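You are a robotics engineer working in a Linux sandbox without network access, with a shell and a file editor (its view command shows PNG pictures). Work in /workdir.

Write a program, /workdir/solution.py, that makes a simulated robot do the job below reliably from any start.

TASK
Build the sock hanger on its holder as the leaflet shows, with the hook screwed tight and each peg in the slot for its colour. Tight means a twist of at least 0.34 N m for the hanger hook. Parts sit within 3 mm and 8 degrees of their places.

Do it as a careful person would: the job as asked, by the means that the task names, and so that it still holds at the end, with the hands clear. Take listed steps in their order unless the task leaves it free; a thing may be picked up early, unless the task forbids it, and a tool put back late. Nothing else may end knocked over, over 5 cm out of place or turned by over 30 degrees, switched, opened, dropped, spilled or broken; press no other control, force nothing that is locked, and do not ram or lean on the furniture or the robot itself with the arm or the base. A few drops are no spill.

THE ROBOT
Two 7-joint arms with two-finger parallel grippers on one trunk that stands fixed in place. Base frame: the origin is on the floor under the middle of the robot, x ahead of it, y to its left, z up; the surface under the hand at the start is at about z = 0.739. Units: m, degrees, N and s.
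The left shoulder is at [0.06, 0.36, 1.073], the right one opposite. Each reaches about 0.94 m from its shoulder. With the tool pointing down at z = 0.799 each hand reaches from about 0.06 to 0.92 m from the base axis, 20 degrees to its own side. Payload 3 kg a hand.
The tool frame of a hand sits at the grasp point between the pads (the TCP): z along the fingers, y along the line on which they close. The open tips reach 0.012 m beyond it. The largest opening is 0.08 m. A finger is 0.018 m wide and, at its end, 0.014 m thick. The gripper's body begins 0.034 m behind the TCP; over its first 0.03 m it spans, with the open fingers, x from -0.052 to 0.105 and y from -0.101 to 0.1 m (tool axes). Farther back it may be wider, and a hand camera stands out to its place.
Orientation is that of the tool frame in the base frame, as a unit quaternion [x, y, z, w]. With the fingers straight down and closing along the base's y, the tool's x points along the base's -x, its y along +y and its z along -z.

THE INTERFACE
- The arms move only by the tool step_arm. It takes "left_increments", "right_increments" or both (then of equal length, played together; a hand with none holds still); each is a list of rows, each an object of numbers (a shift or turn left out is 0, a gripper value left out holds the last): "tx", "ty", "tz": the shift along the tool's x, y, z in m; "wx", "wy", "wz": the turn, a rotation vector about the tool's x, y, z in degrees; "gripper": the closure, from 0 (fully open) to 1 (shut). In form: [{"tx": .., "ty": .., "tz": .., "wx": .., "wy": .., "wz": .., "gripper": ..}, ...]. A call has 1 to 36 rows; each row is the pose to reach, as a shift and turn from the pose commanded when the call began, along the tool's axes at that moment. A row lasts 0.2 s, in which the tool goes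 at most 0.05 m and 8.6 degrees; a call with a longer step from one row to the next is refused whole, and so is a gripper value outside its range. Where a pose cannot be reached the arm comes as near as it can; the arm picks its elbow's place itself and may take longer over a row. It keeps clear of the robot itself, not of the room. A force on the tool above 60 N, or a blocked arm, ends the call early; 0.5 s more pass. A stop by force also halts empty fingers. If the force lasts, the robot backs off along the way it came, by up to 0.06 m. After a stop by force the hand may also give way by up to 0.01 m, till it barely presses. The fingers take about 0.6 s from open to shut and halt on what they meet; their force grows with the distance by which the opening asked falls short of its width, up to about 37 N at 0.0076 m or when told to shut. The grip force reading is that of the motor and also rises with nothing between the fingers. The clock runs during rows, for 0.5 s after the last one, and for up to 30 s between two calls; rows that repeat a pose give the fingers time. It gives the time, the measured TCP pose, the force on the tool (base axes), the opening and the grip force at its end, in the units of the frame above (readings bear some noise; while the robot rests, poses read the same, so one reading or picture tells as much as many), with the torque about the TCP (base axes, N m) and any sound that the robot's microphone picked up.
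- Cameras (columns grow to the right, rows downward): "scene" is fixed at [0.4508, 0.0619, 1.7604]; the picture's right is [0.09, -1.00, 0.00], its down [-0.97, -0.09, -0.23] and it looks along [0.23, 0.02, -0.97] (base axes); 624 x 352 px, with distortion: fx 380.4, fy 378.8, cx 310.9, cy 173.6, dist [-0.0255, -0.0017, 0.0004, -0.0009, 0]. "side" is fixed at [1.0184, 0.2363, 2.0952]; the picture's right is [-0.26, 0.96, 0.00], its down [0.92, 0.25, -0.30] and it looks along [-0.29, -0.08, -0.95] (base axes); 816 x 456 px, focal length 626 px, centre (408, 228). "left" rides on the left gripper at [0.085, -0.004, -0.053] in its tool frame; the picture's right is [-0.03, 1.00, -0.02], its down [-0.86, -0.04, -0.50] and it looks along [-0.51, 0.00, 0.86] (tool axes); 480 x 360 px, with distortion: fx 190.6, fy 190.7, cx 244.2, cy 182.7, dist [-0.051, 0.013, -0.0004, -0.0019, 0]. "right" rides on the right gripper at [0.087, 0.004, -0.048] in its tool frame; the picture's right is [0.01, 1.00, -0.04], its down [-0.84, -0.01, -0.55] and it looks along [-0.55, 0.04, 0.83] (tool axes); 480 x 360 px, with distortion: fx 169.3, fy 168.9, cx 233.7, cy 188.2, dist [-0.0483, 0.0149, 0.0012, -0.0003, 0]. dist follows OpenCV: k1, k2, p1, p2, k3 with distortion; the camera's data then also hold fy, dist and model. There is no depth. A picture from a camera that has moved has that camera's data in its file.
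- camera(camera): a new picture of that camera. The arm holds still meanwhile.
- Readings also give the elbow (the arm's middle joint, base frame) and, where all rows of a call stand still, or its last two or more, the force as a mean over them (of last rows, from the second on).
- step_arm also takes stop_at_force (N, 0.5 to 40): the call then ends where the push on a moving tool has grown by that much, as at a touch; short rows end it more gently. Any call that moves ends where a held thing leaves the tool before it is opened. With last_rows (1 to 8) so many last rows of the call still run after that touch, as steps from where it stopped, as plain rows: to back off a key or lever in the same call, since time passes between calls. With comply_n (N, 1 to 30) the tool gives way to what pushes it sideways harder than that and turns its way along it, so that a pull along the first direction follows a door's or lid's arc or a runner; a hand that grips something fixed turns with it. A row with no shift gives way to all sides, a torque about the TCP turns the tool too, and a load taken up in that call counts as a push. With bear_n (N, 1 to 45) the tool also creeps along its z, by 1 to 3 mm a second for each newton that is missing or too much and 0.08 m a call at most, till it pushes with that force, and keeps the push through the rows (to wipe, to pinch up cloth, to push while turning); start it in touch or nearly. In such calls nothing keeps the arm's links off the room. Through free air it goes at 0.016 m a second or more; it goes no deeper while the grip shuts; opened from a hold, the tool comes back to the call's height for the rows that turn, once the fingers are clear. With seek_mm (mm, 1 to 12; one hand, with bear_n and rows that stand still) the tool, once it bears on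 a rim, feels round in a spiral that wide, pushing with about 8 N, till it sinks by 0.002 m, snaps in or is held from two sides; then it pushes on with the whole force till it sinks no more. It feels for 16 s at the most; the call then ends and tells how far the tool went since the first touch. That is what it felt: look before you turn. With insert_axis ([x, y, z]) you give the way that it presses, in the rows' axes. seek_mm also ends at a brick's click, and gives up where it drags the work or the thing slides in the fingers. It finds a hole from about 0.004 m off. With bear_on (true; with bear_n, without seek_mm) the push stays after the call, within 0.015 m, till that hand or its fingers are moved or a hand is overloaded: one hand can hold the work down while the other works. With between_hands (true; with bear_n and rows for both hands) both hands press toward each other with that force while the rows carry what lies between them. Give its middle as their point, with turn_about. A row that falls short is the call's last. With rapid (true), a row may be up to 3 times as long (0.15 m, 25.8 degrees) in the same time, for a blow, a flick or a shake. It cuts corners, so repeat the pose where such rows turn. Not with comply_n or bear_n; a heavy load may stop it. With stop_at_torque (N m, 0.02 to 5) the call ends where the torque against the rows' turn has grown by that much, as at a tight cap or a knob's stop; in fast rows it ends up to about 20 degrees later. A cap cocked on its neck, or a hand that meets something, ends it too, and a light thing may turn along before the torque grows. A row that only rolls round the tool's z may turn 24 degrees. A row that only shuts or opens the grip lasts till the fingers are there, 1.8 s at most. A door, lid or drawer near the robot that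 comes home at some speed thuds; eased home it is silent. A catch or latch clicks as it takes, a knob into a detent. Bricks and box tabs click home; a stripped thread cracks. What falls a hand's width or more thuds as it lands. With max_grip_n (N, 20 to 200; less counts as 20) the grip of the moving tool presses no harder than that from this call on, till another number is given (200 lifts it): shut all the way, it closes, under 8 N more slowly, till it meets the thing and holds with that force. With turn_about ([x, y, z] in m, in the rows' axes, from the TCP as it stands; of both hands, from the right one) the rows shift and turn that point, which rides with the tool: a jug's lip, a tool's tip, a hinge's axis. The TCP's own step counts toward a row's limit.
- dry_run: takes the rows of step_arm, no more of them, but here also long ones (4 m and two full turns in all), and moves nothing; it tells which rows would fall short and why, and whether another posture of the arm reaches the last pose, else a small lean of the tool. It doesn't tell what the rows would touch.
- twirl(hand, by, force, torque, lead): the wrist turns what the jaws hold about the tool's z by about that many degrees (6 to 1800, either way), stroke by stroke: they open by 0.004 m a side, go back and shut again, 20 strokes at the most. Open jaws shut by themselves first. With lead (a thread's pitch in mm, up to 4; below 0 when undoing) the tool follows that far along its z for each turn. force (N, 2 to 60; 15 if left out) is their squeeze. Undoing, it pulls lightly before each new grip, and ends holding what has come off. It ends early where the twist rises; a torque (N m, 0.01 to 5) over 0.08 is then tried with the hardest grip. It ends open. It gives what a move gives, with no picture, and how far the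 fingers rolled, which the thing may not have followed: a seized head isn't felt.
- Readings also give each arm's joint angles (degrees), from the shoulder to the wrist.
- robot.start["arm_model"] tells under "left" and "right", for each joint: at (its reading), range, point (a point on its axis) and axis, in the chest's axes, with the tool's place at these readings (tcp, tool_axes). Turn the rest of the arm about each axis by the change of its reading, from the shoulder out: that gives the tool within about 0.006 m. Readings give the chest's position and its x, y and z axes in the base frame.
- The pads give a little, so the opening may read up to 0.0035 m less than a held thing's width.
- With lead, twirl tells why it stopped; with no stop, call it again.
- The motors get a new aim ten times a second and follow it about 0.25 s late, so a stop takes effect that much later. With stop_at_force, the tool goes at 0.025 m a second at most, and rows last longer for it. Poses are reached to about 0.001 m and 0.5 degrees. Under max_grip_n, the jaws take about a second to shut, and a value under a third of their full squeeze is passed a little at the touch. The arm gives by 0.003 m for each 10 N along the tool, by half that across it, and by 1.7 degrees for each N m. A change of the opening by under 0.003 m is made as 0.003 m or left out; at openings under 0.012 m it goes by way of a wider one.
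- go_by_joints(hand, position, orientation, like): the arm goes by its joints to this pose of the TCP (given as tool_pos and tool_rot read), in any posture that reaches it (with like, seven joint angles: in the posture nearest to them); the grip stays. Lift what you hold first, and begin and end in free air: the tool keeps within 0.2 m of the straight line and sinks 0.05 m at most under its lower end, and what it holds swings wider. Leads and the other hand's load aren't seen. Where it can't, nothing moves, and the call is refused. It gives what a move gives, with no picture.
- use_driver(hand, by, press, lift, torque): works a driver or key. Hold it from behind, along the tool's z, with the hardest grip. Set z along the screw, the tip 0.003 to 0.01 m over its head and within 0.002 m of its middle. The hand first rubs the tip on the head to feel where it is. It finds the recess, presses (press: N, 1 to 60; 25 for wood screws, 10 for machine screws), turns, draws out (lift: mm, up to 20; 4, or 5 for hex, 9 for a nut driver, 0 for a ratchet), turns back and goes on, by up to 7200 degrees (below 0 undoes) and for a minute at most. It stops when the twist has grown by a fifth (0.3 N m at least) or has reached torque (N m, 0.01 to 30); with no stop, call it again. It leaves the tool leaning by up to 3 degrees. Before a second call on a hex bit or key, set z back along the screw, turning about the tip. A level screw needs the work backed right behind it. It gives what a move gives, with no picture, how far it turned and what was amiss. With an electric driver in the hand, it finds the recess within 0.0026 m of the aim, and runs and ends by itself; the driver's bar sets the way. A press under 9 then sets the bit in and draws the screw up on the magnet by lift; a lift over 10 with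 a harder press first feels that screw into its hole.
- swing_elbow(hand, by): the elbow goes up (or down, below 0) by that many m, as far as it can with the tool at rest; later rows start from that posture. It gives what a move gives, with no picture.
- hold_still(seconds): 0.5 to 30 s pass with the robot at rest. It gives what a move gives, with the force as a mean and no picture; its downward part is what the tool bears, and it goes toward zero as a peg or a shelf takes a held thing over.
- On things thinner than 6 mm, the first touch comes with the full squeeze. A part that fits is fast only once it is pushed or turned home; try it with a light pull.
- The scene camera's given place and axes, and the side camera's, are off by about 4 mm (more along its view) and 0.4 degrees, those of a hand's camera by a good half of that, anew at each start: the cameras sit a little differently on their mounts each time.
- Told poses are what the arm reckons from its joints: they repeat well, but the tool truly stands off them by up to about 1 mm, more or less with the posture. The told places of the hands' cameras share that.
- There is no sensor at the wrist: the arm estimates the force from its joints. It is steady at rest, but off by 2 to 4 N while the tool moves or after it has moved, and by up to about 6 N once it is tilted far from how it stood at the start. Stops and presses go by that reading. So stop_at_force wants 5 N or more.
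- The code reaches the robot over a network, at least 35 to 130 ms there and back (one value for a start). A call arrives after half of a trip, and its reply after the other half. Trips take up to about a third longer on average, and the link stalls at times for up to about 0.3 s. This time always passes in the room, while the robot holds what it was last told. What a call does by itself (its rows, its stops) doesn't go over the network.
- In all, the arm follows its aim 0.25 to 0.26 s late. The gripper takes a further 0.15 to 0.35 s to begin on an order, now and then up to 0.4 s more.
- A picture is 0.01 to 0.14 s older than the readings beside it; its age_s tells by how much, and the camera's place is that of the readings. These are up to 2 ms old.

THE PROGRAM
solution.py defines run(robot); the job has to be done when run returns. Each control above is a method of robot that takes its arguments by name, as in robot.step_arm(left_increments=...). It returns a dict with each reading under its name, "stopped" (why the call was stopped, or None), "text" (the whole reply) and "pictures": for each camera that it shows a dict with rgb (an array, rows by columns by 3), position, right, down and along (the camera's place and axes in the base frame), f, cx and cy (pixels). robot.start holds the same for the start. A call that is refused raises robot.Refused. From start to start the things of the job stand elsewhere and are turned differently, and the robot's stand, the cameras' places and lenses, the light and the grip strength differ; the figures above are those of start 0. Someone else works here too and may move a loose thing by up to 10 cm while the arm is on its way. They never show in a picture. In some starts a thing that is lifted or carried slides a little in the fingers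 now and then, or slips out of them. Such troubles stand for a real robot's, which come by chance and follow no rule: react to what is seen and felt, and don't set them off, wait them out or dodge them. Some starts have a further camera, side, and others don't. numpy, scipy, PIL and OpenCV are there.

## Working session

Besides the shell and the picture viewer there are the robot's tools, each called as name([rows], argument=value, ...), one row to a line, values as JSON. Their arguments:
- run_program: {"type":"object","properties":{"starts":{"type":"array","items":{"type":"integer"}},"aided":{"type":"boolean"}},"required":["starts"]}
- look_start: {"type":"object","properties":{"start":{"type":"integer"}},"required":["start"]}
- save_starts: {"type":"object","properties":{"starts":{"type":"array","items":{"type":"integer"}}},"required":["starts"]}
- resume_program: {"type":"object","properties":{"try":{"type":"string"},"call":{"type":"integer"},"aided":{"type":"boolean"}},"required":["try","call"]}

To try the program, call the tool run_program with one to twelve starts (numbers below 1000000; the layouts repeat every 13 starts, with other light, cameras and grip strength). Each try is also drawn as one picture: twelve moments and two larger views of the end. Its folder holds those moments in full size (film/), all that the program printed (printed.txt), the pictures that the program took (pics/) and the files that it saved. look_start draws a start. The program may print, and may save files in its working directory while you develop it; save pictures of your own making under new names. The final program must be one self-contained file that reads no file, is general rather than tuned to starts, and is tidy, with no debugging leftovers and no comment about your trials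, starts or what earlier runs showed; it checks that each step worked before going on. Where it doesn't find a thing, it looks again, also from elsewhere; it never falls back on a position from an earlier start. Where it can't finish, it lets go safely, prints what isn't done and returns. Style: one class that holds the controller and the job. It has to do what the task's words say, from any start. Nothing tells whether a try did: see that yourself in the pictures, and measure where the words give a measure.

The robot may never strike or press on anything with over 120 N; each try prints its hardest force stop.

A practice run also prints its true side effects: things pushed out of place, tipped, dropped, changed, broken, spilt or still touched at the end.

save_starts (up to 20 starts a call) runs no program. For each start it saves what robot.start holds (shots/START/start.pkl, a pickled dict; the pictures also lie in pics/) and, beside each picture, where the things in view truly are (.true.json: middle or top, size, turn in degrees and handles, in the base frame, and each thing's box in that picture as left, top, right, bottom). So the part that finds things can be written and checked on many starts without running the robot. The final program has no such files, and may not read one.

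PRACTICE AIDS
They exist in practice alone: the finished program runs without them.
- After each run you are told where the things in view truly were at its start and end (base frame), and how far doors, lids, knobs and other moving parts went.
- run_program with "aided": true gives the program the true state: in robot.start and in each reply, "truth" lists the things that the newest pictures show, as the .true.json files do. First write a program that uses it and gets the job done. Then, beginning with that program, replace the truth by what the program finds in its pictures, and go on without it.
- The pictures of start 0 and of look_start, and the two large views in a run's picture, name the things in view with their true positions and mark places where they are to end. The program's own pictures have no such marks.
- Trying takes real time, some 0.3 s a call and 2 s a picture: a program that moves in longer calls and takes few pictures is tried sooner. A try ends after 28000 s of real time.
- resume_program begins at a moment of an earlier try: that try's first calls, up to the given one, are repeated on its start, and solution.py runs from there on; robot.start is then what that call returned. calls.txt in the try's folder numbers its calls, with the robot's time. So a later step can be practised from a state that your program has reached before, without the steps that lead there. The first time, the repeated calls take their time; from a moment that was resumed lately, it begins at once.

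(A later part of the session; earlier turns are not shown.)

```bash
cd /workdir && cat src/p4_find.py
```

```text
# ---------------------------------------------------------------------- finding things

def white_balance(pictures):
    pixels = np.vstack([rgb[::2, ::2].reshape(-1, 3) for rgb in pictures]).astype(np.float32)
    pixels = pixels[pixels.max(1) < 250]
    white = np.median(pixels[pixels.min(1) >= np.percentile(pixels.min(1), 96)], axis=0)
    return white.mean() / white


def ramp(values, zero, one):
    return np.clip((values - zero) / (one - zero), 0, 1)


def colour_match(rgb, colour):
    """How well white-balanced pixels match a colour of the kit, from 0 to 1."""
    red, green, blue = np.moveaxis(np.log(rgb + 4), -1, 0)
    if colour == "teal":
        return ramp(green - red, 0.1, 0.35) * ramp(blue - green, 0.22, 0.12) * ramp(blue - green, -0.5, -0.3)
    if colour == "blue":
        return ramp(blue - red, 0.1, 0.35) * ramp(blue - green, 0.08, 0.2)
    if colour == "red":
        return ramp(red - green, 0.55, 0.8)
    if colour == "yellow":
        return ramp(green - blue, 0.5, 0.75) * ramp(red - green, 0.36, 0.22)
    return ramp(rgb.min(-1) / (rgb.max(-1) + 1), 0.62, 0.8)


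def colour_map(view, colour, table):
    rgb = cv2.GaussianBlur(np.float32(view.rgb * view.balance), (0, 0), 0.6)
    match = colour_match(rgb, colour)
    pixels, shown = project(view, level_grid(table, 0.02)[8:-10])
    if shown.any():
        ground = np.median(sample(rgb, pixels)[shown], axis=0)
        if colour == "white":
            match *= ramp(rgb.min(-1) / ground.min(), 1.15, 1.6)
        elif colour_match(ground, colour) > 0.1:
            match *= ramp(rgb.max(-1) / ground.max(), 1.15, 1.5)
    return match.astype(np.float32)


def level_grid(height, cell):
    x, y = np.meshgrid(*(np.arange(low, high, cell) for low, high in AREA.T), indexing="ij")
    return np.stack([x, y, np.full_like(x, height)], -1)


def edge_field(views, height, cell):
    """Edge directions on a level plane, as doubled-angle vectors averaged over the views."""
    grid = level_grid(height, cell)
    total, count = np.zeros(grid.shape[:2] + (2,), np.float32), np.full(grid.shape[:2], 0.05, np.float32)
    for view in views:
        pixels, shown = project(view, grid)
        flat = np.log(sample(view.rgb, pixels) + np.float32(20))
        dx, dy = (cv2.Sobel(flat, -1, *order) / 8 for order in ((0, 1), (1, 0)))
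        field = np.stack([(dx * dx - dy * dy).sum(-1), 2 * (dx * dy).sum(-1)], -1)
        weight = shown * unit(camera_of(view)[:3, 3] - grid)[..., 2] ** 6
        total += field * (weight / ((dx * dx + dy * dy).sum(-1) + 0.04 ** 2))[..., None]
        count += weight
    return cv2.GaussianBlur(total / count[..., None], (0, 0), 1.2)


def search_upright(body, views, table, scale, count, cell=2 * MM):
    """The likeliest poses of parts that stand on the table, by their level edges: (score, pose)."""
    points, tangents = [], []
    for part in body:
        shape = model(part.kind)
        on_top = shape.normals_a[:, 2] + shape.normals_b[:, 2] > 0.9
        points.append(apply(part.pose, scale * (shape.points + shape.radii[:, None]
                                                * (shape.normals_a + shape.normals_b))[on_top]))
        tangents.append(shape.tangents[on_top])
    points, tangents = np.vstack(points), np.vstack(tangents)
    upper = points[:, 2] > (points[:, 2].min() + points[:, 2].max()) / 2
    layers = [(layer, edge_field(views, table + points[layer, 2].mean(), cell)) for layer in (upper, ~upper)]
    half = int(np.linalg.norm(points[:, :2], axis=1).max() / cell) + 2
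    yaws = np.arange(0, 360 / SYMMETRY[body[0].kind], 200 / half)
    scores = np.zeros((len(yaws),) + layers[0][1].shape[:2], np.float32)
    for (number, yaw), (layer, field) in product(enumerate(yaws), layers):
        cells = np.round(apply(turn(Z, yaw), points[layer])[:, :2] / cell).astype(int) + half
        doubled = 2 * (np.arctan2(tangents[layer, 1], tangents[layer, 0]) + np.radians(yaw + 90))
        for channel, values in enumerate((np.cos(doubled), np.sin(doubled))):
            kernel = np.zeros((2 * half + 1,) * 2, np.float32)
            np.add.at(kernel, tuple(cells.T), values / len(points))
            scores[number] += cv2.filter2D(field[..., channel], -1, kernel, borderType=cv2.BORDER_CONSTANT)
    best, found = scores.max(0), []
    for _ in range(count):
        i, j = np.unravel_index(best.argmax(), best.shape)
        place = np.r_[AREA[0] + cell * np.array([i, j]), table]
        found.append((best[i, j], shift(place) @ turn(Z, yaws[scores[:, i, j].argmax()])))
        best[max(i - 12, 0):i + 13, max(j - 12, 0):j + 13] = -1
    return found


def silhouette(kind, pose, view, scale):
    """The part's filled outline in a picture, cropped, with the crop's first pixel."""
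    shape = model(kind)
    pixels = project(view, apply(pose, scale * shape.corners))[0].clip(-200, 1000)
    corner = np.floor(pixels.min(0)).astype(int)
    mask = np.zeros(np.ceil(pixels.max(0) - corner).astype(int)[::-1] + 1, np.uint8)
    for piece in np.split(np.int32(16 * (pixels - corner)), shape.piece_ends):
        cv2.fillConvexPoly(mask, cv2.convexHull(piece), 1, shift=4)
    return mask, corner


def crop(image, corner, size):
    """A window of an image, zero where it lies outside."""
    return cv2.warpAffine(image, np.float32([[1, 0, -corner[0]], [0, 1, -corner[1]]]),
                          (int(size[0]), int(size[1])), flags=cv2.INTER_NEAREST)


def evidence(view, colour, table, scale, known):
    """Per pixel: 1 where the colour shows, -1 where it doesn't, 0 where known things cover it."""
    match = 2 * colour_map(view, colour, table) - 1
    for part in known:
        if project(view, apply(part.pose, scale * model(part.kind).corners))[1].any():
            mask, corner = silhouette(part.kind, part.pose, view, scale)
            covered = cv2.dilate(crop(mask, -corner, match.shape[::-1]), np.ones((3, 3))) > 0
            may_show = part.kind in ("holder", "rack") or part.colour not in (colour, None)
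            match[covered] = match[covered].clip(-0.1, 1 if may_show else 0)
    for box in grown(finger_boxes(view.opening), 3 * MM) if view.tool is not None else ():
        pixels = project(view, apply(view.tool, list(product(*box.T))))[0]
        cv2.fillConvexPoly(match, cv2.convexHull(np.int32(pixels)), 0)
    return match


def patches(view, match, table, smallest, largest):
    """The patches of a colour on the table whose areas (mm^2) are in range: (area, place)."""
    _, _, stats, centres = cv2.connectedComponentsWithStats(np.uint8(match > 0.2))
    places = on_level(view, centres, table + 0.015)
    local = apply(inverse(camera_of(view)), places)
    areas = stats[:, 4] * (local[:, 2] / MM / view.focal[0]) ** 2 * unit(local)[:, 2]
    inside = (places[:, :2] > AREA[0]).all(1) & (places[:, :2] < AREA[1]).all(1)
    return [(area, place) for area, place, ok in zip(areas[1:], places[1:], inside[1:])
            if ok and smallest < area < largest]


def silhouette_score(part, views, matches, scale):
    """The evidence under the part's outline, and the outline's area."""
    score = area = 0
    for view, match in zip(views, matches):
        mask, corner = silhouette(part.kind, part.pose, view, scale)
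        under = crop(match, corner, mask.shape[::-1]) * mask
        score, area = score + under.sum(), area + np.abs(under).sum()
    return score, max(area, 1)


def guesses(kind, view, match, place, table, scale, count):
    """The resting poses near a place whose outlines cover the evidence best."""
    margin = int(0.05 * view.focal[0] / np.linalg.norm(camera_of(view)[:3, 3] - place))
    found = []
    for rest, yaw in product(rests(kind), range(0, 360, 6 if kind == "arm" else 12)):
        part = new_part(kind, shift([*place[:2], table]) @ turn(Z, yaw) @ scaled(rest, scale))
        mask, corner = silhouette(kind, part.pose, view, scale)
        window = crop(match, corner - margin, np.array(mask.shape[::-1]) + 2 * margin)
        _, score, _, at = cv2.minMaxLoc(cv2.matchTemplate(window, np.float32(mask), cv2.TM_CCORR))
        middle = middle_of(part, scale)
        moved = on_level(view, project(view, middle)[0] + at - margin, middle[2])[0]
        found.append((score, shift(moved - middle) @ part.pose))
    chosen = []
    for _, pose in sorted(found, key=lambda entry: -entry[0]):
        if len(chosen) < count and all(gap(twin, other)[1] > 40 for other in chosen for twin in twins(kind, pose)):
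            chosen.append(pose)
    return chosen


def twins(kind, pose):
    """The poses in which a part looks the same."""
    return [pose @ turn(Z, 360 * n / SYMMETRY[kind]) for n in range(SYMMETRY[kind])]


def identify(kinds, views, matches, place, table, scale, known):
    """The part that best explains the patch at a place of the first view, or None."""
    best = None
    for kind in kinds:
        for pose in guesses(kind, views[0], matches[0], place, table, scale, 8):
            part = new_part(kind, pose)
            lean = 8 if kind in ("hook", "peg") else 0.5
            fit([part], views, scale, (10, 10, 0.3, lean, lean, 10), (5, 4, 3), known)
            result = fit([part], views, scale, (3, 3, 1, 2 + lean, 2 + lean, 5), (3, 2, 2), known)
            score, area = silhouette_score(part, views, matches, scale)
            part.share, part.cover = result.share, score / area
            part.merit = max(score, 0) * result.share ** 2
            if result.count > 30 and (best is None or part.merit > best.merit):
                best = part
    if best is None or best.share < 0.55 or best.cover < 0.3:
        return None
    if is_upright(best):
        best.pose = levelled(shift((table - best.pose[2, 3]) * Z) @ best.pose)
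    return best


def find_loose(kinds, colour, views, table, scale, known):
    """Looks for loose parts of one colour, at most one for each entry of kinds."""
    kinds, found, tried = list(kinds), [], []
    while kinds:
        matches = [evidence(view, colour, table, scale, known + found) for view in views]
        seeds = [(np.linalg.norm(camera_of(view)[:3, 3] - place) * (1 + 300 / area), number, place)
                 for number, view in enumerate(views)
                 for area, place in patches(view, matches[number], table, 120 if "peg" in kinds else 450, 14000)]
        part = None
        for _, first, place in sorted(seeds, key=lambda seed: seed[0]):
            if sum(np.linalg.norm(place - other) < 0.03 for other in tried) > 1 or len(tried) > 20:
                continue
            chosen = [n for n, view in enumerate(views) if n != first and in_sight(view, place[None], known, scale)[0]]
            chosen = [first] + sorted(chosen, key=lambda n: np.linalg.norm(camera_of(views[n])[:3, 3] - place))[:2]
            there = [crop(matches[n], project(views[n], place)[0] - 12, (25, 25)).max() > 0.5 for n in chosen]
            if np.mean(there) > 0.6:
                part = identify(sorted(set(kinds)), [views[n] for n in chosen], [matches[n] for n in chosen],
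                                place, table, scale, known + found)
                if part is not None:
                    break
                tried.append(place)
        if part is None:
            break
        part.colour = colour
        found.append(part)
        kinds.remove(part.kind)
    return found


def find_holder(views):
    """The holder and the kit's scale, or None."""
    starts = [start for lift in (-0.008, 0, 0.008) for start in search_upright(
        [new_part("holder", np.eye(4))], views, TABLE_HEIGHT + lift, 1.0, 2)]
    results = []
    for _, pose in sorted(starts, key=lambda start: -start[0])[:3]:
        holder = new_part("holder", pose)
        mounts = {hand: np.eye(4) for hand in HANDS}
        copies = [Record(**{**vars(view), "mount": mounts[view.hand]}) for view in views]
        result = fit([holder], copies, 1.0, (10, 10, 10, 0, 0, 5), (5, 4, 4, 3, 3, 2, 2), calibrate=True)
        results.append(Record(holder=holder, mounts=mounts, **vars(result)))
    best = max(results, key=lambda result: result.share)
    return best if best.share > 0.5 else None


def rack_places(rack_pose, scale):
    return [rack_pose @ shift(scale * MM * np.array([i * SIZE.rack_pitch, j * SIZE.rack_row, SIZE.rack_top]))
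            for i, j in product((-1, 0, 1), (-0.5, 0.5))]


def find_racks(views, table, scale):
    """The two racks, each as a list of the rack and its six pegs."""
    def loaded(pose):
        rack = new_part("rack", pose)
        return [rack] + [new_part("peg", place, rack=rack) for place in rack_places(pose, scale)]

    candidates, racks = [], []
    for _, pose in search_upright(loaded(np.eye(4)), views, table, scale, 6):
        body = loaded(pose)
        nearest = sorted(views, key=lambda view: np.linalg.norm(camera_of(view)[:3, 3] - pose[:3, 3]))[:3]
        candidates.append((fit(body, nearest, scale, (5, 5, 0, 0, 0, 4), (6, 4, 3, 2, 2)).share, body))
    for share, body in sorted(candidates, key=lambda candidate: -candidate[0]):
        if share > 0.55 and all(gap(body[0].pose, other[0].pose)[0] > 0.09 for other in racks):
            racks.append(body)
    return racks[:2]


def refind_rack(body, views, table, scale, known):
    """Finds a rack with its pegs again after it has been moved; tells whether it did."""
    was = body[0].pose
    alone = [new_part(part.kind, inverse(was) @ part.pose) for part in body]
    taken = [part.pose for part in known if part.kind == "rack" and part is not body[0]]
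    for _, pose in search_upright(alone, views, table, scale, 6):
        pose = min(twins("rack", pose), key=lambda twin: gap(twin, was)[1])
        trial = [new_part(part.kind, pose @ part.pose) for part in alone]
        if (all(gap(pose, other)[0] > 0.08 for other in taken)
                and fit(trial, views, scale, (5, 5, 0, 0, 0, 4), (6, 4, 3, 2, 2)).share > 0.6):
            for part, found in zip(body, trial):
                part.pose = found.pose
            return True
    return False


def measure_held(part, view, scale, others):
    """The pose in the tool of a part between the fingers; it may have slid or turned on the pads."""
    best = 0.45, part.pose
    slides = sorted(product((0, -6, 6), (0, -4, 5), (0, -10, 10, -20, 20)), key=np.linalg.norm)
    for x, z, pitch in slides:
        trial = new_part(part.kind, view.tool @ shift(MM * (x * X + z * Z)) @ turn(Y, pitch) @ inverse(view.tool) @ part.pose)
        result = fit([trial], [view], scale, (1.5, 0.5, 1.5, 0.05, 3, 0.1), (6, 4, 3, 2, 2), others, view.tool)
        if result.share > best[0] + 0.05:
            best = result.share, trial.pose
        if best[0] > 0.7:
            break
    return inverse(view.tool) @ best[1]


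def find_leaflet(views, table, scale, known):
    """The leaflet, found as a white sheet of its width that stands on the table, or None."""
    half, lean = SIZE.sheet_width / 2, turn(Y, SIZE.sheet_lean)
    across = np.linspace(12 - half, half - 12, 9)
    inside = [(0, y, 10) for y in across] + [(0, side * (half - 12), z) for side in (-1, 1) for z in (30, 60, 90)]
    outside = [(0, y, -12) for y in across] + [(0, side * (half + 14), z) for side in (-1, 1) for z in (10, 30, 50)]
    poses = np.array([shift((x, y, table)) @ turned for turned in [turn(Z, yaw) @ lean for yaw in range(-18, 19, 3)]
                      for x in np.arange(0.76, 1.14, 0.01) for y in np.arange(-0.4, 0.5, 0.015)])
    points = placed(poses, MM * np.array(inside + outside))
    total, count = 0, 0.5
    for view in views:
        pixels, shown = project(view, points)
        total, count = total + shown * sample(evidence(view, "white", table, scale, known), pixels), count + shown
    scores = (total / count) @ np.repeat((1, -1), len(inside)) / (2 * len(inside))
    leaflet = new_part("leaflet", poses[scores.argmax()])
    fit([leaflet], views, 1.0, (20, 0, 0, 0, 0, 4), (6, 5, 4, 3, 2), known, leaflet.pose @ inverse(lean))
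    return leaflet if scores.max() > 0.3 else None


def colour_at(views, point, parts, scale):
    """The white-balanced colour of a point in the nearest view that shows it, or None."""
    patch = point + 2 * MM * np.array([X, Y, -X, -Y, 0 * X])
    for view in sorted(views, key=lambda view: np.linalg.norm(camera_of(view)[:3, 3] - point)):
        if in_sight(view, patch, parts, scale).all():
            return np.median(sample(view.rgb, project(view, patch)[0]), axis=0) * view.balance
    return None


def tint_of(rgb):
    logs = np.log(np.asarray(rgb) + 4.0)
    return logs - logs.mean(-1, keepdims=True)


def nearest_colour(rgb):
    """The peg colour that a sample shows, or None if it is too pale."""
    strength, name = max((tint_of(rgb) @ unit(tint), name) for name, tint in PEG_TINTS.items())
    return name if strength > 0.15 else None


def share_out_colours(samples):
    """Names the colours of samples that hold equally many of each peg colour."""
    tints = tint_of(samples)
    names = list(PEG_TINTS) * (len(samples) // len(PEG_TINTS))
    wanted = np.array([PEG_TINTS[name] for name in names])
    costs = np.linalg.norm((tints - tints.mean(0))[:, None] - (wanted - wanted.mean(0)), axis=-1) ** 2
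    return [names[n] for n in linear_sum_assignment(costs)[1]]


def read_plan(view, leaflet):
    """The pegs' colours from the hub outward in the leaflet's view from above, or None."""
    sideways, upward = np.meshgrid(np.arange(-110, 111), np.arange(-55, 76))
    sheet = PLAN_VIEW + MM * np.stack([0 * upward, sideways, upward], -1)
    flat = np.float32(sample(view.rgb, project(view, apply(leaflet.pose, sheet))[0]))
    tints = tint_of(flat) - np.median(tint_of(flat[:, 70:150]), axis=(0, 1))
    teal = cv2.GaussianBlur(tints[..., 1] - tints[..., 0], (0, 0), 6) * (np.abs(sideways) < 45) * (np.abs(upward) < 20)
    hub = np.array(np.unravel_index(teal.argmax(), teal.shape)[::-1])
    diagonals = unit(list(product((-1, 1), repeat=2)))
    radii = (SIZE.hub_hole_at - SIZE.tenon_at + SIZE.slot_first + SIZE.slot_pitch * np.arange(3))[:, None, None]
    tints, readings = cv2.GaussianBlur(np.float32(tints), (0, 0), 1.5), []
    for size, order in product(np.arange(0.34, 0.45, 0.005), permutations(PEG_TINTS)):
        dots = sample(tints, hub + size * radii * diagonals).mean(1)
        wanted = np.array([PEG_TINTS[name] for name in order])
        readings.append((np.sum(dots * unit(wanted - wanted.mean(0))), order))
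    score, order = max(readings)
    return order if teal.max() > 0.2 and score > 0.2 else None
```

```bash
cd /workdir && cat src/p5_plan.py
```

```text
# ----------------------------------------------------------------- reach and clearance

def posture(hand, tools):
    """Roughly how an arm with its elbow up stands for each of the tool poses."""
    axes, shoulder = tools[..., :3, :3], SHOULDER * (1, SIDES[hand], 1)
    flange = tools[..., :3, 3] - WRIST_BACK * axes[..., 2]
    home = unit((shoulder - flange) * (1, 1, 0))
    offset = unit(np.einsum("...i,...ij->...j", home, axes) * (1, 1, 0))
    wrist = flange + WRIST_OFFSET * np.einsum("...ij,...j->...i", axes, offset)
    stretch = np.linalg.norm(shoulder - wrist, axis=-1)
    corner = np.arccos(np.clip((FOREARM ** 2 + stretch ** 2 - UPPER_ARM ** 2) / (2 * FOREARM * stretch), -1, 1))
    rise = np.arcsin((shoulder - wrist)[..., 2] / stretch)
    slope = np.arctan2(-axes[..., 2, 2], -(home * axes[..., 2]).sum(-1))
    roll = SIDES[hand] * np.degrees(np.arctan2(offset[..., 1], offset[..., 0]))
    return Record(shoulder=shoulder, wrist=wrist, stretch=stretch, roll=wrapped(roll - ROLL_MIDDLE),
                  bend=np.degrees(slope - corner - rise) - 12,
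                  sideways=np.degrees(np.arcsin(np.abs(np.cross(home, axes[..., 2])[..., 2]).clip(0, 1))))


def strain(hand, tools):
    """How awkward tool poses are for an arm; infinite where it can't take them."""
    arm = posture(hand, tools)
    lean = np.degrees(np.arccos(-tools[..., 2, 2].clip(-1, 1)))
    roll_left = ROLL_RANGE - np.abs(arm.roll) - 0.7 * arm.sideways
    cost = lean / 15 + 4 * ramp(arm.stretch, 0.685, 0.716) + ramp(roll_left, 90, 0) + 2 * ramp(arm.bend, 5, -30)
    return np.where((arm.stretch < 0.716) & (roll_left > 8) & (arm.bend > -30), cost, np.inf)


def route(hand, start, end, step=0.04, turn_step=8.0):
    """Tool poses from start to end along a line, turning the way round that the wrist can."""
    lean = angle_between(start[:3, 2], end[:3, 2])
    axis = unit(np.cross(Z, end[:3, 2] @ start[:3, :3]))
    twist = heading((inverse(start @ turn(axis, lean)) @ end)[:3, 0])
    expected = SIDES[hand] * (posture(hand, start).roll - posture(hand, end).roll)
    twist = expected + wrapped(twist - expected)
    way = end[:3, 3] - start[:3, 3]
    count = int(max(np.linalg.norm(way) / step, np.hypot(lean, twist) / turn_step)) + 1
    return [shift(t * way) @ start @ turn(axis, t * lean) @ turn(Z, t * twist)
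            for t in np.arange(1, count + 1) / count]


def rows_for(origin, poses):
    """The rows for step_arm; their rotation vectors run on beyond half a turn."""
    rows, last = [], np.zeros(3)
    for pose in poses:
        step = inverse(origin) @ pose
        vector = rotation_of(step)
        last = min((vector, vector - 360 * unit(vector)), key=lambda v: np.linalg.norm(v - last))
        rows.append(dict(zip(("tx", "ty", "tz", "wx", "wy", "wz"), np.r_[step[:3, 3], last].tolist())))
    return rows


def surface_points(boxes, spacing):
    points = []
    for low, high in boxes:
        steps = [np.linspace(a, b, int((b - a) / spacing) + 2) for a, b in zip(low, high)]
        grid = np.array(list(product(*steps)))
        points.append(grid[((grid == low) | (grid == high)).any(1)])
    return np.vstack(points)


@lru_cache(maxsize=None)
def hand_points(opening):
    """Points on a hand in its tool frame, and the room to keep under each of them."""
    fingers = surface_points(finger_boxes(opening), 7 * MM)
    body = np.vstack([surface_points(MM * np.array(HAND_FRONT), 10 * MM),
                      surface_points(MM * np.array(HAND_BACK), 25 * MM)])
    return np.vstack([fingers, body]), np.r_[np.full(len(fingers), 0.5 * MM), np.full(len(body), 5 * MM)]


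@lru_cache(maxsize=None)
def part_points(kind):
    shape = model(kind)
    return np.vstack([shape.corners, shape.points[::3]])


def cells_of(points):
    return (points[..., :2] - AREA[0]) / MM


def relief(parts, table, scale):
    """Height maps of the table with the parts on it, which are widened by each of the margins."""
    heights = np.full(np.int32(cells_of(AREA[1])), table, np.float32)
    pieces = [piece for part in parts for piece in np.split(
        apply(part.pose, scale * model(part.kind).corners), model(part.kind).piece_ends)]
    for piece in sorted(pieces, key=lambda piece: piece[:, 2].max()):
        hull = cv2.convexHull(np.int32(16 * cells_of(piece)[:, ::-1]))
        cv2.fillConvexPoly(heights, hull, piece[:, 2].max(), shift=4)
    maps = []
    for more in np.diff([0, *MARGIN_COSTS]):
        heights = cv2.dilate(heights, cv2.getStructuringElement(cv2.MORPH_ELLIPSE, (2 * int(more) + 1,) * 2))
        maps.append(heights)
    return maps


def depth_in(heights, points):
    """How far points lie under a height map."""
    cells = np.int32(cells_of(points) + 0.5).clip(0, np.array(heights.shape) - 1)
    return heights[cells[..., 0], cells[..., 1]] - points[..., 2]


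def placed(poses, points):
    return points @ poses[:, :3, :3].transpose(0, 2, 1) + poses[:, None, :3, 3]


def lift_needed(hand, tools, opening, heights):
    """How far each tool pose has to go up for hand and forearm to clear a height map."""
    points, room = hand_points(round(opening, 3))
    arm = posture(hand, tools)
    disc = surface_points([((-0.07, -0.07, -0.07), (0.07, 0.07, -0.069))], 0.025)[::2]
    forearm = [(arm.wrist + back * unit(arm.shoulder - arm.wrist))[:, None] + disc for back in (0.0, 0.13)]
    return np.maximum((depth_in(heights, placed(tools, points)) + room).max(1),
                      depth_in(heights, np.hstack(forearm)).max(1))


def pose_costs(hand, tools, opening, maps):
    """The strain of tool poses plus a price for little room; infinite where they can't be taken."""
    costs = np.maximum(strain(hand, tools), strain(hand, shift(0.08 * Z) @ tools))
    clear = np.flatnonzero(np.isfinite(costs))
    for heights, price in zip(maps, MARGIN_COSTS.values()):
        if len(clear):
            touching = np.concatenate([lift_needed(hand, tools[some], opening, heights) > 0
                                       for some in np.array_split(clear, len(clear) // 300 + 1)])
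            costs[clear[touching]] += price
            clear = clear[~touching]
    return costs


# -------------------------------------------------------------------------------- grips

def grips_for(part, scale):
    """Tool poses in the part's frame that close level on it, and a price for each."""
    s, size, options = SIZE, scale * MM, []
    if part.kind == "hub":
        for yaw, pitch, x, z in product(range(0, 360, 90), range(-45, 46, 15), (-12, 0, 12), (-2, 4)):
            options.append((turn(Z, yaw) @ pointing_down(size * (x * X + (s.hub_top + z) * Z), 0, pitch),
                            abs(x) / 8 + (z > 0)))
    elif part.kind == "arm":
        for yaw, pitch, x, z in product((0, 180), range(-40, 41, 10), range(-35, 56, 15), (-1, 4)):
            options.append((pointing_down(size * (x * X + (s.arm_top + z) * Z), yaw, pitch), abs(x + 20) / 25 + (z > 0)))
    elif part.kind == "hook":
        for angle, yaw in product(range(-30, 121, 15), (0, 180)):
            options.append((shift(size * s.ring_at * Z) @ turn(Y, angle)
                            @ pointing_down(size * (s.ring - 1) * Z, yaw), 0))
    else:
        upright = part.pose[2, 2] > 0.9
        yaws = range(0, 360, 15) if upright else heading(part.pose[2]) + np.array([0, 180])
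        for yaw, pitch in product(yaws, range(-40, 41, 10) if upright else range(-120, 121, 15)):
            lowest = apply(pointing_down(0 * Z, yaw, pitch), (-9 * MM * np.sign(pitch), 0, 12 * MM))
            centred = 1 if abs(pitch) > 50 else min(abs(pitch) / 70, 1)
            if abs(pitch) > 60:
                position = size * 4 * Z - lowest * (1, 1, 0) - unit(part.pose[2, :3] * (1, 1, 0)) * 7 * MM
            elif upright:
                position = 1.2 * MM * Z - lowest * (centred, centred, 1)
            else:
                position = -3 * MM * Z - lowest * Z + unit(part.pose[2, :3] * (1, 1, 0)) * 7.5 * MM
            options.append((pointing_down(position, yaw, pitch), 0))
    options = [(grip, price) for grip, price in options if abs((part.pose @ grip)[2, 1]) < 0.3]
    return np.reshape([grip for grip, _ in options], (-1, 4, 4)), np.array([price for _, price in options])


def free_spots(part, maps, table, scale, ground):
    """Poses on free spots of the table in which a part can be put down on its way."""
    free = np.zeros(maps[0].shape, np.uint8)
    cv2.fillConvexPoly(free, cv2.convexHull(np.int32(cells_of(ground)[:, ::-1])), 1)
    room = cv2.distanceTransform(free & (maps[0] < table + MM), cv2.DIST_L2, 3)[::10, ::10]
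    spots = level_grid(table, 0.01)[:len(room), :room.shape[1]]
    merit = np.where(room > 30, room.clip(0, 90) - 150 * np.linalg.norm(spots - (0.66, 0.15, table), axis=-1), -99)
    resting = [turn(Z, -heading(pose[:3, 2] + pose[:3, 1] * MM)) @ scaled(pose, scale) for pose in rests(part.kind)
               if pose[2, 2] > 0.99 and part.kind != "peg"]
    if part.pose[2, 2] < 0.9:
        resting.append(shift(-middle_of(part, scale) * (1, 1, 0) - lowest_of(part, scale) * Z) @ part.pose)
    poses = []
    for _ in range(7):
        best = np.unravel_index(merit.argmax(), merit.shape)
        if merit[best] > -99:
            poses += [shift(spots[best]) @ turn(Z, yaw) @ pose for yaw, pose in product(range(0, 360, 30), resting)]
            merit[np.linalg.norm(spots - spots[best], axis=-1) < 0.1] = -99
    points = scale * part_points(part.kind)
    return [pose for pose in poses
            if (depth_in(maps[-1], apply(pose, points)) + apply(pose, points)[:, 2]).max() < table + MM]


def lowest_of(part, scale):
    return apply(part.pose, scale * model(part.kind).corners)[:, 2].min()


def holding_costs(poses, grips, opening, maps):
    """Costs by pose of the part, hand and grip."""
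    tools = (np.reshape(poses, (-1, 1, 4, 4)) @ grips).reshape(-1, 4, 4)
    return np.stack([pose_costs(hand, tools, opening, maps).reshape(len(poses), len(grips)) for hand in HANDS], 1)


def screwing_costs(poses, grips):
    """Admits only grips along the hook's axis, and favours those that leave the wrist a long first stroke."""
    tools = np.reshape(poses, (-1, 1, 4, 4)) @ grips
    costs = np.stack([np.abs(SIDES[hand] * posture(hand, tools).roll - 90) / 40 for hand in HANDS], 1)
    return np.where(grips[:, 2, 2] < -0.99, costs, np.inf)


def new_place(pose, depth=0.0, on=None, local=None, part=None, **names):
    """Where a part goes: it sinks in by depth, at the pose local of the part that fills the place it is on."""
    return Record(pose=pose, depth=depth, on=on, local=local, part=part, **names)


def cheapest_hop(start, goals, stations):
    """The first move of the cheapest chain of moves to a goal, from holding costs.

    Gives the chain's cost and the numbers of the move's end (goals first), hand and grip.
    """
    ends = goals
    for _ in range(2 if len(stations) else 0):
        onward = (stations + ends.min(0)).min((1, 2)) + REGRIP_COST
        ends = np.vstack([goals, stations + onward[:, None, None]])
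    totals = start + ends
    return (totals.min(), *np.unravel_index(totals.argmin(), totals.shape))
```

```bash
cd /workdir && head -c 29000 src/p6_job.py
```

```text
# ------------------------------------------------------------------------------ the job

class HangerBuilder:
    """Drives the arms and builds the hanger."""

    def __init__(self, robot):
        self.robot = robot
        self.reading = robot.start
        self.mounts = {hand: np.eye(4) for hand in HANDS}
        self.balances = {hand: np.ones(3) for hand in HANDS}
        self.table, self.scale = TABLE_HEIGHT, 1.0
        self.holder = self.leaflet = self.ground = None
        self.parts, self.lost, self.seats, self.failed_moves = [], [], [], []
        self.load = None
        self.aims = {hand: self.tool(hand) for hand in HANDS}

    # Moving

    def tool(self, hand):
        pose = shift(self.reading[hand + "_tool_pos"])
        pose[:3, :3] = Rotation.from_quat(self.reading[hand + "_tool_rot"]).as_matrix()
        return pose

    def opening(self, hand):
        return self.reading[hand + "_grip_width"]

    def play(self, hand, poses, opening=None, **options):
        """Runs the tool through the poses; tells whether nothing stopped it."""
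        for first in range(0, len(poses), 20):
            some = poses[first:first + 20]
            rows = rows_for(self.aims[hand], some)
            if opening is not None:
                rows = [{**row, "gripper": float(np.clip(1 - opening / FULL_OPENING, 0, 1))} for row in rows]
            self.reading = self.robot.step_arm(**{hand + "_increments": rows}, **options)
            if self.load and self.load.hand == hand:
                self.load.part.pose = self.tool(hand) @ self.load.in_tool
            followed = not self.reading["stopped"] and "bear_n" not in options and self.arrived(hand, some[-1])
            self.aims[hand] = blend(some[-1], self.tool(hand), 0.3 if followed else 1.0)
            if self.reading["stopped"]:
                return False
        return True

    def go(self, hand, target, step=0.04, **options):
        return self.play(hand, route(hand, self.aims[hand], target, step), **options)

    def grip(self, hand, opening):
        self.play(hand, [self.aims[hand]], opening)

    def hover(self, hand, pose, height):
        """A pose at least that far over another, where the hand may open wide."""
        heights = self.surroundings()[-1]
        return shift(max(height, lift_needed(hand, pose[None], FULL_OPENING, heights)[0] + 5 * MM) * Z) @ pose

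    def press(self, hand, target, force):
        """Lowers the tool to the target and beyond until it meets that force; gives how far above it stopped."""
        if self.go(hand, shift(4 * MM * Z) @ target, 5 * MM, stop_at_force=force):
            self.go(hand, shift(-(2 + 0.45 * force) * MM * Z) @ target, 2 * MM, stop_at_force=force)
        return self.tool(hand)[2, 3] - target[2, 3]

    def feel_in(self, hand):
        """Feels round for the hole on whose rim the load bears, then takes the push off."""
        down = -self.aims[hand][2, :3]
        self.play(hand, [self.aims[hand]] * 3, bear_n=10, seek_mm=4, insert_axis=down.tolist())
        felt = self.tool(hand)
        self.aims[hand] = shift(-0.4 * MM * max(self.reading[hand + "_ft_force"][2], 0) * Z) @ felt
        self.go(hand, felt)

    def others(self, *parts):
        return [other for other in self.parts if all(other is not part for part in parts)]

    def surroundings(self, *but):
        return relief(self.others(*but), self.table, self.scale)

    def path_to(self, hand, target):
        """Poses that lead to the target over everything that is in the way."""
        start, load = self.aims[hand], self.load if self.load and self.load.hand == hand else None
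        heights = self.surroundings(load and load.part)[-1]
        line = np.array([start] + route(hand, start, target, 0.015))
        lifts = np.max([lift_needed(hand, line, opening, heights) for opening in (0.01, 0.045, FULL_OPENING)], 0)
        if load:
            points = apply(load.in_tool, self.scale * part_points(load.part.kind))
            lifts = np.maximum(lifts, depth_in(heights, placed(line, points)).max(1))
        level = (line[:, 2, 3] + lifts).max() + 0.012 if len(line) > 3 else 0
        corners = [start] + [shift(max(level - pose[2, 3], 0) * Z) @ pose for pose in (start, target)] + [target]
        legs = [route(hand, a, b) + [b] for a, b in zip(corners, corners[1:]) if not np.allclose(a, b)]
        return sum(legs, [])[:-1] or [target]

    def arrived(self, hand, target):
        distance, angle = gap(self.tool(hand), target)
        return distance < 5 * MM and angle < 3

    def park(self, hand):
        parked = pointing_down(PARKED * (1, SIDES[hand], 1))
        if gap(self.tool(hand), parked)[0] > 0.03:
            self.play(hand, self.path_to(hand, parked))

    def travel(self, hand, target, opening=None):
        """Takes a hand to a pose in free air, with the other hand out of the way."""
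        self.park(HANDS[hand == "left"])
        return self.play(hand, self.path_to(hand, target), opening) and self.arrived(hand, target)

    # Looking

    def look(self, hand):
        picture = self.robot.camera(camera=hand)["pictures"][hand]
        return make_view(picture, hand, self.tool(hand), self.opening(hand), self.mounts[hand], self.balances[hand])

    def look_at(self, point, distance, yaw=0.0, pitch=0.0, hands=HANDS):
        """A picture of a point from about that distance, with the tool turned about so."""
        options = np.array(list(product(range(-40, 41, 20), (-10, 0, 10, 20, 30), (20, 30, 40), (1, 1.25, 1.6, 2, 2.6))))
        tools = np.array([pointing_down(point, yaw + more, lean)
                          @ shift(-CAMERA_IN_TOOL - times * distance * turn(Y, -angle)[:3, 2])
                          for more, lean, angle, times in options])
        prices = np.abs(options - (0, pitch, 30, 1)) @ (1 / 20, 1 / 10, 1 / 20, 6)
        maps = self.surroundings()
        costs = np.array([prices + pose_costs(hand, shift(-0.02 * Z) @ tools, FULL_OPENING, maps) for hand in hands])
        number, best = np.unravel_index(costs.argmin(), costs.shape)
        if np.isfinite(costs.min()):
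            self.travel(hands[number], tools[best], FULL_OPENING)
        return self.look(hands[number])

    def overview(self, attempt):
        """Pictures of the whole table, from somewhat other places at each attempt."""
        views = []
        for hand, x, y in OVERVIEW:
            place = (x + 0.05 * (attempt % 3), y + 0.06 * np.sin(2 * attempt), 1.05)
            self.travel(hand, pointing_down(place, 0, -10), FULL_OPENING)
            views.append(self.look(hand))
        return views

    def survey(self):
        """Finds the holder, calibrates the hand cameras on it and finds all other things."""
        views = []
        for attempt in range(3):
            views += self.overview(attempt)
            for hand in HANDS:
                self.balances[hand][:] = white_balance([view.rgb for view in views if view.hand == hand])
            if self.holder is None:
                views += self.calibrate(views)
            if self.holder is not None:
                self.parts = [self.holder] + sum(find_racks(views, self.table, self.scale), [])
                self.leaflet = find_leaflet(views, self.table, self.scale, self.parts)
                if self.leaflet is not None and len(self.parts) == 15:
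                    break
        else:
            raise RuntimeError("the holder, the racks or the leaflet can't be found")
        pegs = [part for part in self.parts if part.kind == "peg"]
        tops = [apply(peg.pose, MM * SIZE.head_height * Z) for peg in pegs]
        for peg, colour in zip(pegs, share_out_colours([colour_at(views, top, [], self.scale) for top in tops])):
            peg.colour = colour
        self.parts.append(self.leaflet)
        for kinds, colour in ((["hub", "hook"], "teal"), (["arm"] * 4, "white")):
            for part in find_loose(kinds, colour, views, self.table, self.scale, self.parts):
                self.parts.append(part)
                kinds.remove(part.kind)
            self.lost += [new_part(kind, shift(0.2 * Y) @ self.holder.pose, colour) for kind in kinds]
        for part in list(self.lost):
            self.search(part)
        self.ground = np.vstack([apply(part.pose, self.scale * model(part.kind).points) for part in self.parts])

    def calibrate(self, views):
        """Measures the holder, the kit's scale and the cameras' mounts from close by."""
        found = find_holder(views)
        if found is None:
            return []
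        self.holder, self.scale, self.table = found.holder, found.scale, found.holder.pose[2, 3]
        for hand in HANDS:
            self.mounts[hand][:] = found.mounts[hand]
        leaflet = find_leaflet(views, self.table, self.scale, [self.holder])
        self.parts = [part for part in (self.holder, leaflet) if part is not None]
        middle = apply(self.holder.pose, 0.04 * Z)
        close = [self.look_at(middle, distance, SIDES[hand] * yaw, pitch, [hand]) for hand in HANDS
                 for distance, yaw, pitch in ((0.21, 45, 0), (0.21, 0, 20), (0.19, -45, 0), (0.21, -120, 0))]
        self.scale = fit([self.holder], views + close, self.scale, (5, 5, 5, 0, 0, 2), (7, 6, 5, 4, 3, 3, 2, 2, 2),
                         calibrate=True).scale
        self.table = self.holder.pose[2, 3]
        return close

    def read_leaflet(self):
        for yaw in (0, 25, -25):
            order = read_plan(self.look_at(apply(self.leaflet.pose, PLAN_VIEW), 0.2, yaw, 15), self.leaflet)
            if order is not None:
                return order
        raise RuntimeError("the leaflet's colours can't be read")

    def lay_out(self, colours):
        """The seats of all parts, grouped in the leaflet's steps."""
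        s, size = SIZE, self.scale * MM

        def seat(kind, colour, name, on, place, depth, yaw=0):
            local = turn(Z, yaw) @ shift(size * place)
            return new_place(on.pose @ local, size * depth, on, local, kind=kind, colour=colour, name=name)

        holder = new_place(self.holder.pose, part=self.holder)
        hub = seat("hub", "teal", "hub", holder, (s.socket_top - s.hub_bottom) * Z, s.hub_bottom)
        arm_place = (s.hub_hole_at - s.tenon_at) * X + (s.hub_top - s.arm_bottom) * Z
        arms = [seat("arm", "white", f"arm {n + 1}", hub, arm_place, s.arm_bottom, 90 * n) for n in range(4)]
        hook_height = arm_place[2] + s.arm_top
        hook = seat("hook", "teal", "hook", hub, hook_height * Z, s.stud_top - hook_height)
        pegs = [[seat("peg", colour, f"{colour} peg of {arm.name}", arm,
                      (s.slot_first + slot * s.slot_pitch) * X + s.arm_top * Z, s.peg_length) for arm in arms]
                for slot, colour in enumerate(colours)]
        return [[hub], arms, [hook], *pegs]

    def built(self, *kinds):
        return [seat.part for seat in self.seats if seat.part is not None and seat.kind in kinds]

    def with_pegs(self, rack):
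        return [rack] + [part for part in self.parts if part.rack is rack]

    def refit(self, body, views, freedom, frame=None):
        """Fits parts anew near where they are thought to be; tells whether the pictures show them there."""
        before = [part.pose for part in body]
        shown = fit(body, views, self.scale, freedom, (6, 4, 3, 2, 2), self.others(*body), frame).share > 0.55
        for part, pose in zip(body, before):
            part.pose = part.pose if shown else pose
        return shown

    def shows_colour(self, part, views):
        if part.kind == "peg" and part.pose[2, 2] > 0.9:
            rgb = colour_at(views, apply(part.pose, MM * SIZE.head_height * Z), [], self.scale)
            return rgb is not None and nearest_colour(rgb) == part.colour
        matches = [evidence(view, part.colour, self.table, self.scale, self.others(part)) for view in views]
        score, area = silhouette_score(part, views, matches, self.scale)
        return score > 0.2 * area

    def confirm(self, part, views):
        """Tells whether a loose part still is about where it was, and measures it anew."""
        if part.rack is not None:
            shown = self.refit(self.with_pegs(part.rack), views, (3, 3, 0, 0, 0, 2))
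        elif is_upright(part):
            shown = self.refit([part], views, (4, 4, 0, 0, 0, 4))
        else:
            shown = self.refit([part], views, (4, 4, 0.2, 1, 1, 4))
        return shown and self.shows_colour(part, views)

    def search(self, part, attempts=2):
        """Looks for a part that isn't where it was thought to be: first around there, then all over the table."""
        rack, near = part.rack, np.r_[part.pose[:2, 3], self.table]
        self.lost = [other for other in self.lost if other is not part]
        views = []
        for attempt in range(attempts + 1):
            views += self.overview(attempt - 1) if attempt else [self.look_at(near, 0.3, yaw) for yaw in (-50, 50)]
            if rack is not None and refind_rack(self.with_pegs(rack), views, self.table, self.scale, self.parts):
                if self.confirm(part, views):
                    return
            self.parts = self.others(part) if rack is None else self.parts
            for found in find_loose([part.kind], part.colour, views, self.table, self.scale, self.others(part)):
                self.parts = self.others(part) + [found]
                return
        self.parts, part.rack = self.others(part), None
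        self.lost.append(part)

    # Planning

    def stations(self, part, maps):
        """Places where a part can be put down to be taken anew."""
        if part.kind != "peg":
            return [new_place(pose) for pose in free_spots(part, maps, self.table, self.scale, self.ground)]
        racks = [new_place(rack.pose, part=rack) for rack in self.parts if rack.kind == "rack"]
        return [new_place(rack.pose @ local, self.scale * MM * SIZE.peg_length, rack, local)
                for rack, local in product(racks, rack_places(np.eye(4), self.scale))
                if all(gap(rack.pose @ local, other.pose)[0] > 0.015 for other in self.parts)]

    def plan(self, part, seat):
        """The next move of a part toward its seat: the cost of the whole way, hand, grip, place and end pose."""
        grips, prices = grips_for(part, self.scale)
        maps, opening = self.surroundings(part), OPENING[part.kind]
        start = holding_costs([part.pose], grips, opening, maps)[0] + prices
        for failed in self.failed_moves:
            if failed.part is part:
                start[HANDS.index(failed.hand)] += [3 * (gap(grip, failed.grip)[1] < 8) for grip in grips]
        # The thread will drag the hub through its play in the socket, so hub and arms are set that far round.
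        lead = self.holder.pose @ turn(Z, -SOCKET_PLAY * (part.kind == "arm")) @ inverse(self.holder.pose)
        ways = 12 if part.kind == "hook" else SYMMETRY[part.kind]
        ends = [(seat, lead @ seat.pose @ turn(Z, 360 * n / ways)) for n in range(ways)]
        goals = holding_costs([pose for _, pose in ends], grips, opening, maps)
        if part.kind == "hook":
            goals += screwing_costs([pose for _, pose in ends], grips)
        cost, end, hand, grip = cheapest_hop(start, goals, [])
        if cost > 1.5 * REGRIP_COST:
            stops = [(place, pose) for place in self.stations(part, maps)
                     for pose in (twins("peg", place.pose) if place.on else [place.pose])]
            stations = holding_costs([pose for _, pose in stops], grips, opening, maps)
            cost, end, hand, grip = cheapest_hop(start, goals, stations)
            ends += stops
        return Record(cost=cost, part=part, hand=HANDS[hand], grip=grips[grip], place=ends[end][0], end=ends[end][1])

    def next_move(self, seats):
        """The move to make for a step's empty seats, with the loose parts shared out among them, or None."""
        kind, colour = seats[0].kind, seats[0].colour
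        loose = [part for part in self.others(*self.built(kind)) if (part.kind, part.colour) == (kind, colour)]
        moves = [[self.plan(part, seat) for part in loose] for seat in seats]
        pairs = linear_sum_assignment([[min(move.cost, 1000) for move in row] for row in moves])
        chosen = [moves[i][j] for i, j in zip(*pairs) if np.isfinite(moves[i][j].cost)]
        return max(chosen, key=lambda move: move.cost, default=None)

    # Handling parts

    def holding(self):
        width = self.scale * MM * GRIP_WIDTH[self.load.part.kind]
        return abs(self.opening(self.load.hand) - width) < 3.5 * MM

    def reach_for(self, hand, target, opening):
        """Brings the open fingers down round a part; tells whether nothing was in their way."""
        self.grip(hand, opening)
        if self.go(hand, shift(0.04 * Z) @ target, 0.02):
            self.go(hand, target, 5 * MM, stop_at_force=9)
        return gap(self.tool(hand), target)[0] < 3 * MM

    def pick(self, move):
        """Takes the part; gives None if it has to be planned for anew, else whether it is held."""
        hand, part = move.hand, move.part
        if not self.travel(hand, self.hover(hand, part.pose @ move.grip, 0.06), FULL_OPENING):
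            return False
        if not self.confirm(part, [self.look(hand)]):
            return self.search(part)
        target = part.pose @ move.grip
        if np.isinf(pose_costs(hand, target[None], OPENING[part.kind], self.surroundings(part))[0]):
            return None
        if self.reach_for(hand, target, OPENING[part.kind]):
            self.grip(hand, 0.0)
            self.load = Record(part=part, hand=hand, in_tool=inverse(move.grip))
            if self.holding():
                self.go(hand, shift((0.085 if part.kind == "peg" else 0.025) * Z) @ target, 0.012)
                return True
            self.load = None
            self.grip(hand, max(OPENING[part.kind], self.opening(hand) + 8 * MM))
        self.go(hand, self.hover(hand, self.aims[hand], 0.04), 0.02)
        return False

    def aim(self, move):
        """Brings the load over its place by a picture that shows both; gives the tool's end pose, or None."""
        hand, part, place = move.hand, move.part, move.place
        above = shift((place.depth + 8 * MM) * Z)
        target = move.end @ inverse(self.load.in_tool)
        for _ in range(3):
            if not (self.holding() and self.travel(hand, above @ target) and self.holding()):
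                return None
            view = self.look(hand)
            self.load.in_tool = measure_held(part, view, self.scale, self.others(part))
            end = move.end
            if place.on is not None:
                guides = self.with_pegs(place.on.part) + (self.built("arm") if part.kind == "hook" else [])
                seen = [Record(**vars(guide)) for guide in guides]
                fit(seen, [view], self.scale, (2, 2, 0, 0, 0, 1), (5, 4, 3, 2, 2), self.others(*guides))
                mate = self.scale * MM * SIZE.tenon_at * X * (part.kind == "arm")
                end = shift(apply(seen[0].pose @ place.local, mate) - apply(end, mate)) @ end
            before, target = target, end @ inverse(self.load.in_tool)
            distance, angle = gap(before, target)
            if distance < 4 * MM and angle < 3:
                break
        self.play(hand, route(hand, self.aims[hand], above @ target, 5 * MM) + [above @ target])
        return target if self.holding() else None

    def insert(self, move, target):
        """Lowers the load into its place, feeling for the way where it catches; tells whether it went in."""
        hand, kind = move.hand, move.part.kind
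        proud = move.place.depth - 1.5 * MM if kind == "hook" else 0
        left = self.press(hand, shift(proud * Z) @ target, 7)
        for _ in range(2):
            if left < 2.5 * MM or not self.holding():
                break
            self.feel_in(hand)
            target = shift((self.tool(hand) - target)[:3, 3] * (1, 1, 0)) @ target
            left = self.press(hand, shift(proud * Z) @ target, 15)
        if left < 2.5 * MM and kind == "hub":
            self.go(hand, move.part.pose @ turn(Z, -SOCKET_PLAY - 0.5) @ inverse(self.load.in_tool))
        return left < 2.5 * MM and self.holding()

    def let_go(self):
        hand, kind = self.load.hand, self.load.part.kind
        self.load = None
        self.grip(hand, max(OPENING[kind], self.opening(hand) + 8 * MM))
        self.go(hand, self.hover(hand, self.aims[hand], 0.045), 0.015)

    def twist(self, hand):
        return self.reading[hand + "_wrist_torque"][2]

    def tighten(self, hand, idle_twist):
        """Turns the held hook on by single degrees; tells whether the twist rose to tight."""
        for _ in range(25):
            self.play(hand, [self.aims[hand] @ turn(Z, 1.0)])
            twists = [self.twist(hand) - idle_twist]
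            while len(twists) < 3 and np.mean(twists) > TIGHT_TWIST - 0.1:
                self.play(hand, [self.aims[hand]])
                twists.append(self.twist(hand) - idle_twist)
            if len(twists) == 3 and np.mean(twists) > TIGHT_TWIST:
                return True
        return False

    def screw(self, move):
        """Runs the hook down the stud in half turns, letting go of its ring to go back; tells whether it is tight."""
        hand, hook, idle_twists = move.hand, move.part, [self.twist(move.hand)]
        grip, pose = inverse(self.load.in_tool), levelled(move.part.pose)
        for stroke in range(22):
            by = max(SIDES[hand] * posture(hand, pose @ grip).roll + 100, 10)
            turns = [pose @ turn(Z, -angle) @ shift(-self.scale * THREAD_LEAD * angle / 360 * Z)
                     for angle in np.linspace(0, by, int(by / 8) + 2)]
            if self.play(hand, [shift(-MM * Z) @ turned @ grip for turned in turns], stop_at_torque=0.3):
                idle_twists.append(self.twist(hand))
            elif self.holding() and self.tighten(hand, np.median(idle_twists)):
                return True
            pose = shift(turns[-1][:3, 3]) @ turn(Z, heading(hook.pose[:3, 0]))
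            grip = max((move.grip, move.grip @ turn(Z, 180)), key=lambda g: SIDES[hand] * posture(hand, pose @ g).roll)
            load, self.load, hook.pose = self.load, None, pose
            self.grip(hand, 0.06)
            self.go(hand, pose @ grip)
            if stroke % 3 == 1 and self.refit([hook], [self.look(hand)], (0.3, 0.3, 3, 0, 0, 5)):
                pose = shift([*pose[:2, 3], hook.pose[2, 3]]) @ turn(Z, heading(pose[:3, 0]))
                self.go(hand, pose @ grip)
            self.grip(hand, 0.0)
            self.load, load.in_tool = load, inverse(grip)
            if not self.holding():
                break
        return False

    def sits(self, part, place, views):
        """Tells whether the pictures show the part in its place."""
        wanted = place.on.part.pose @ place.local
        part.pose = shift(wanted[:3, 3]) @ turn(Z, heading((part.pose if part.kind == "hook" else wanted)[:3, 0]))
        freedom = (0.5, 0.5, 2, 0, 0, 0) if part.kind == "peg" else (2, 2, 2, 0.3, 0.3, 3)
        shown = self.refit([part], views, freedom) and self.shows_colour(part, views)
        offset = part.pose[:3, 3] - wanted[:3, 3]
        if not shown or abs(offset[2]) > 2.5 * MM or np.linalg.norm(offset) > 6 * MM or not is_upright(part):
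            return False
        part.pose = levelled(shift(-offset[2] * Z) @ part.pose)
        return True

    def carry_out(self, move):
        """Takes a part to its place, and sees that it is there or else where it went."""
        hand, part, place = move.hand, move.part, move.place
        picked = self.pick(move)
        if not picked:
            self.failed_moves += [move] if picked is False else []
            return
        part.rack = None
        target = self.aim(move)
        done = target is not None and self.insert(move, target)
        if done and part.kind == "hook" and place.on is not None:
            done = self.screw(move)
        self.let_go()
        if done and place.on is None:
            part.pose = move.end
        elif done and self.sits(part, place, [self.look(hand)]):
            place.part = part
            part.rack = place.on.part if place.on.part.kind == "rack" else None
        else:
            self.failed_moves.append(move)
            self.search(part)

    def square_up(self):
        """Centres the arms over their posts: the fingers close on the one that is farthest off."""
        arms = [seat for seat in self.seats if seat.kind == "arm"]
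        for attempt in range(5):
            view = self.look_at(apply(self.holder.pose, 0.08 * Z), 0.24)
            holder = Record(**vars(self.holder))
            fit([holder], [view], self.scale, (2, 2, 0, 0, 0, 1), others=self.others(self.holder))
            for seat in arms:
                self.refit([seat.part] + [other.part for other in self.seats if other.on is seat and other.part],
                           [view], (3, 3, 0, 0, 0, 3))
            wanted = [holder.pose @ inverse(self.holder.pose) @ seat.pose for seat in arms]
            offsets = [abs((inverse(pose) @ seat.part.pose)[1, 3]) for seat, pose in zip(arms, wanted)]
            if max(offsets) < 1.3 * MM or attempt == 4:
                return max(offsets) < 3 * MM
            grips, _ = grips_for(arms[0].part, self.scale)
            costs = np.array([holding_costs([pose], grips, 0.05, self.surroundings(seat.part))[0] - offset / (0.2 * MM)
                              for seat, pose, offset in zip(arms, wanted, offsets)]) - grips[:, 0, 3] / 0.03
            arm, hand, grip = np.unravel_index(costs.argmin(), costs.shape)
            hand, target = HANDS[hand], wanted[arm] @ grips[grip]
            if np.isfinite(costs.min()) and self.travel(hand, self.hover(hand, target, 0.05)):
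                if self.reach_for(hand, target, 0.05):
                    self.grip(hand, self.scale * MM * SIZE.arm_width - MM)
                    self.grip(hand, 0.04)
                self.go(hand, self.hover(hand, self.aims[hand], 0.05), 0.02)

    # The job

    def do_step(self, seats):
        """Fills the seats of one step of the leaflet."""
        self.failed_moves = []
        for _ in range(8 + 4 * len(seats)):
            empty = [seat for seat in seats if seat.part is None]
            if not empty:
                return
            move = self.next_move(empty)
            if move is None:
                break
            self.carry_out(move)
        if any(seat.part is None for seat in seats):
            raise RuntimeError(f"no {seats[0].colour} {seats[0].kind} could be brought to its seat")

    def build(self):
        self.survey()
        steps = self.lay_out(self.read_leaflet())
        self.seats = sum(steps, [])
        for seats in steps:
            self.do_step(seats)
            if seats[0].kind == "hook" or seats is steps[-1]:
                self.square_up()
        for hand in HANDS:
            self.park(hand)


def run(robot):
    HangerBuilder(robot).build()
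```

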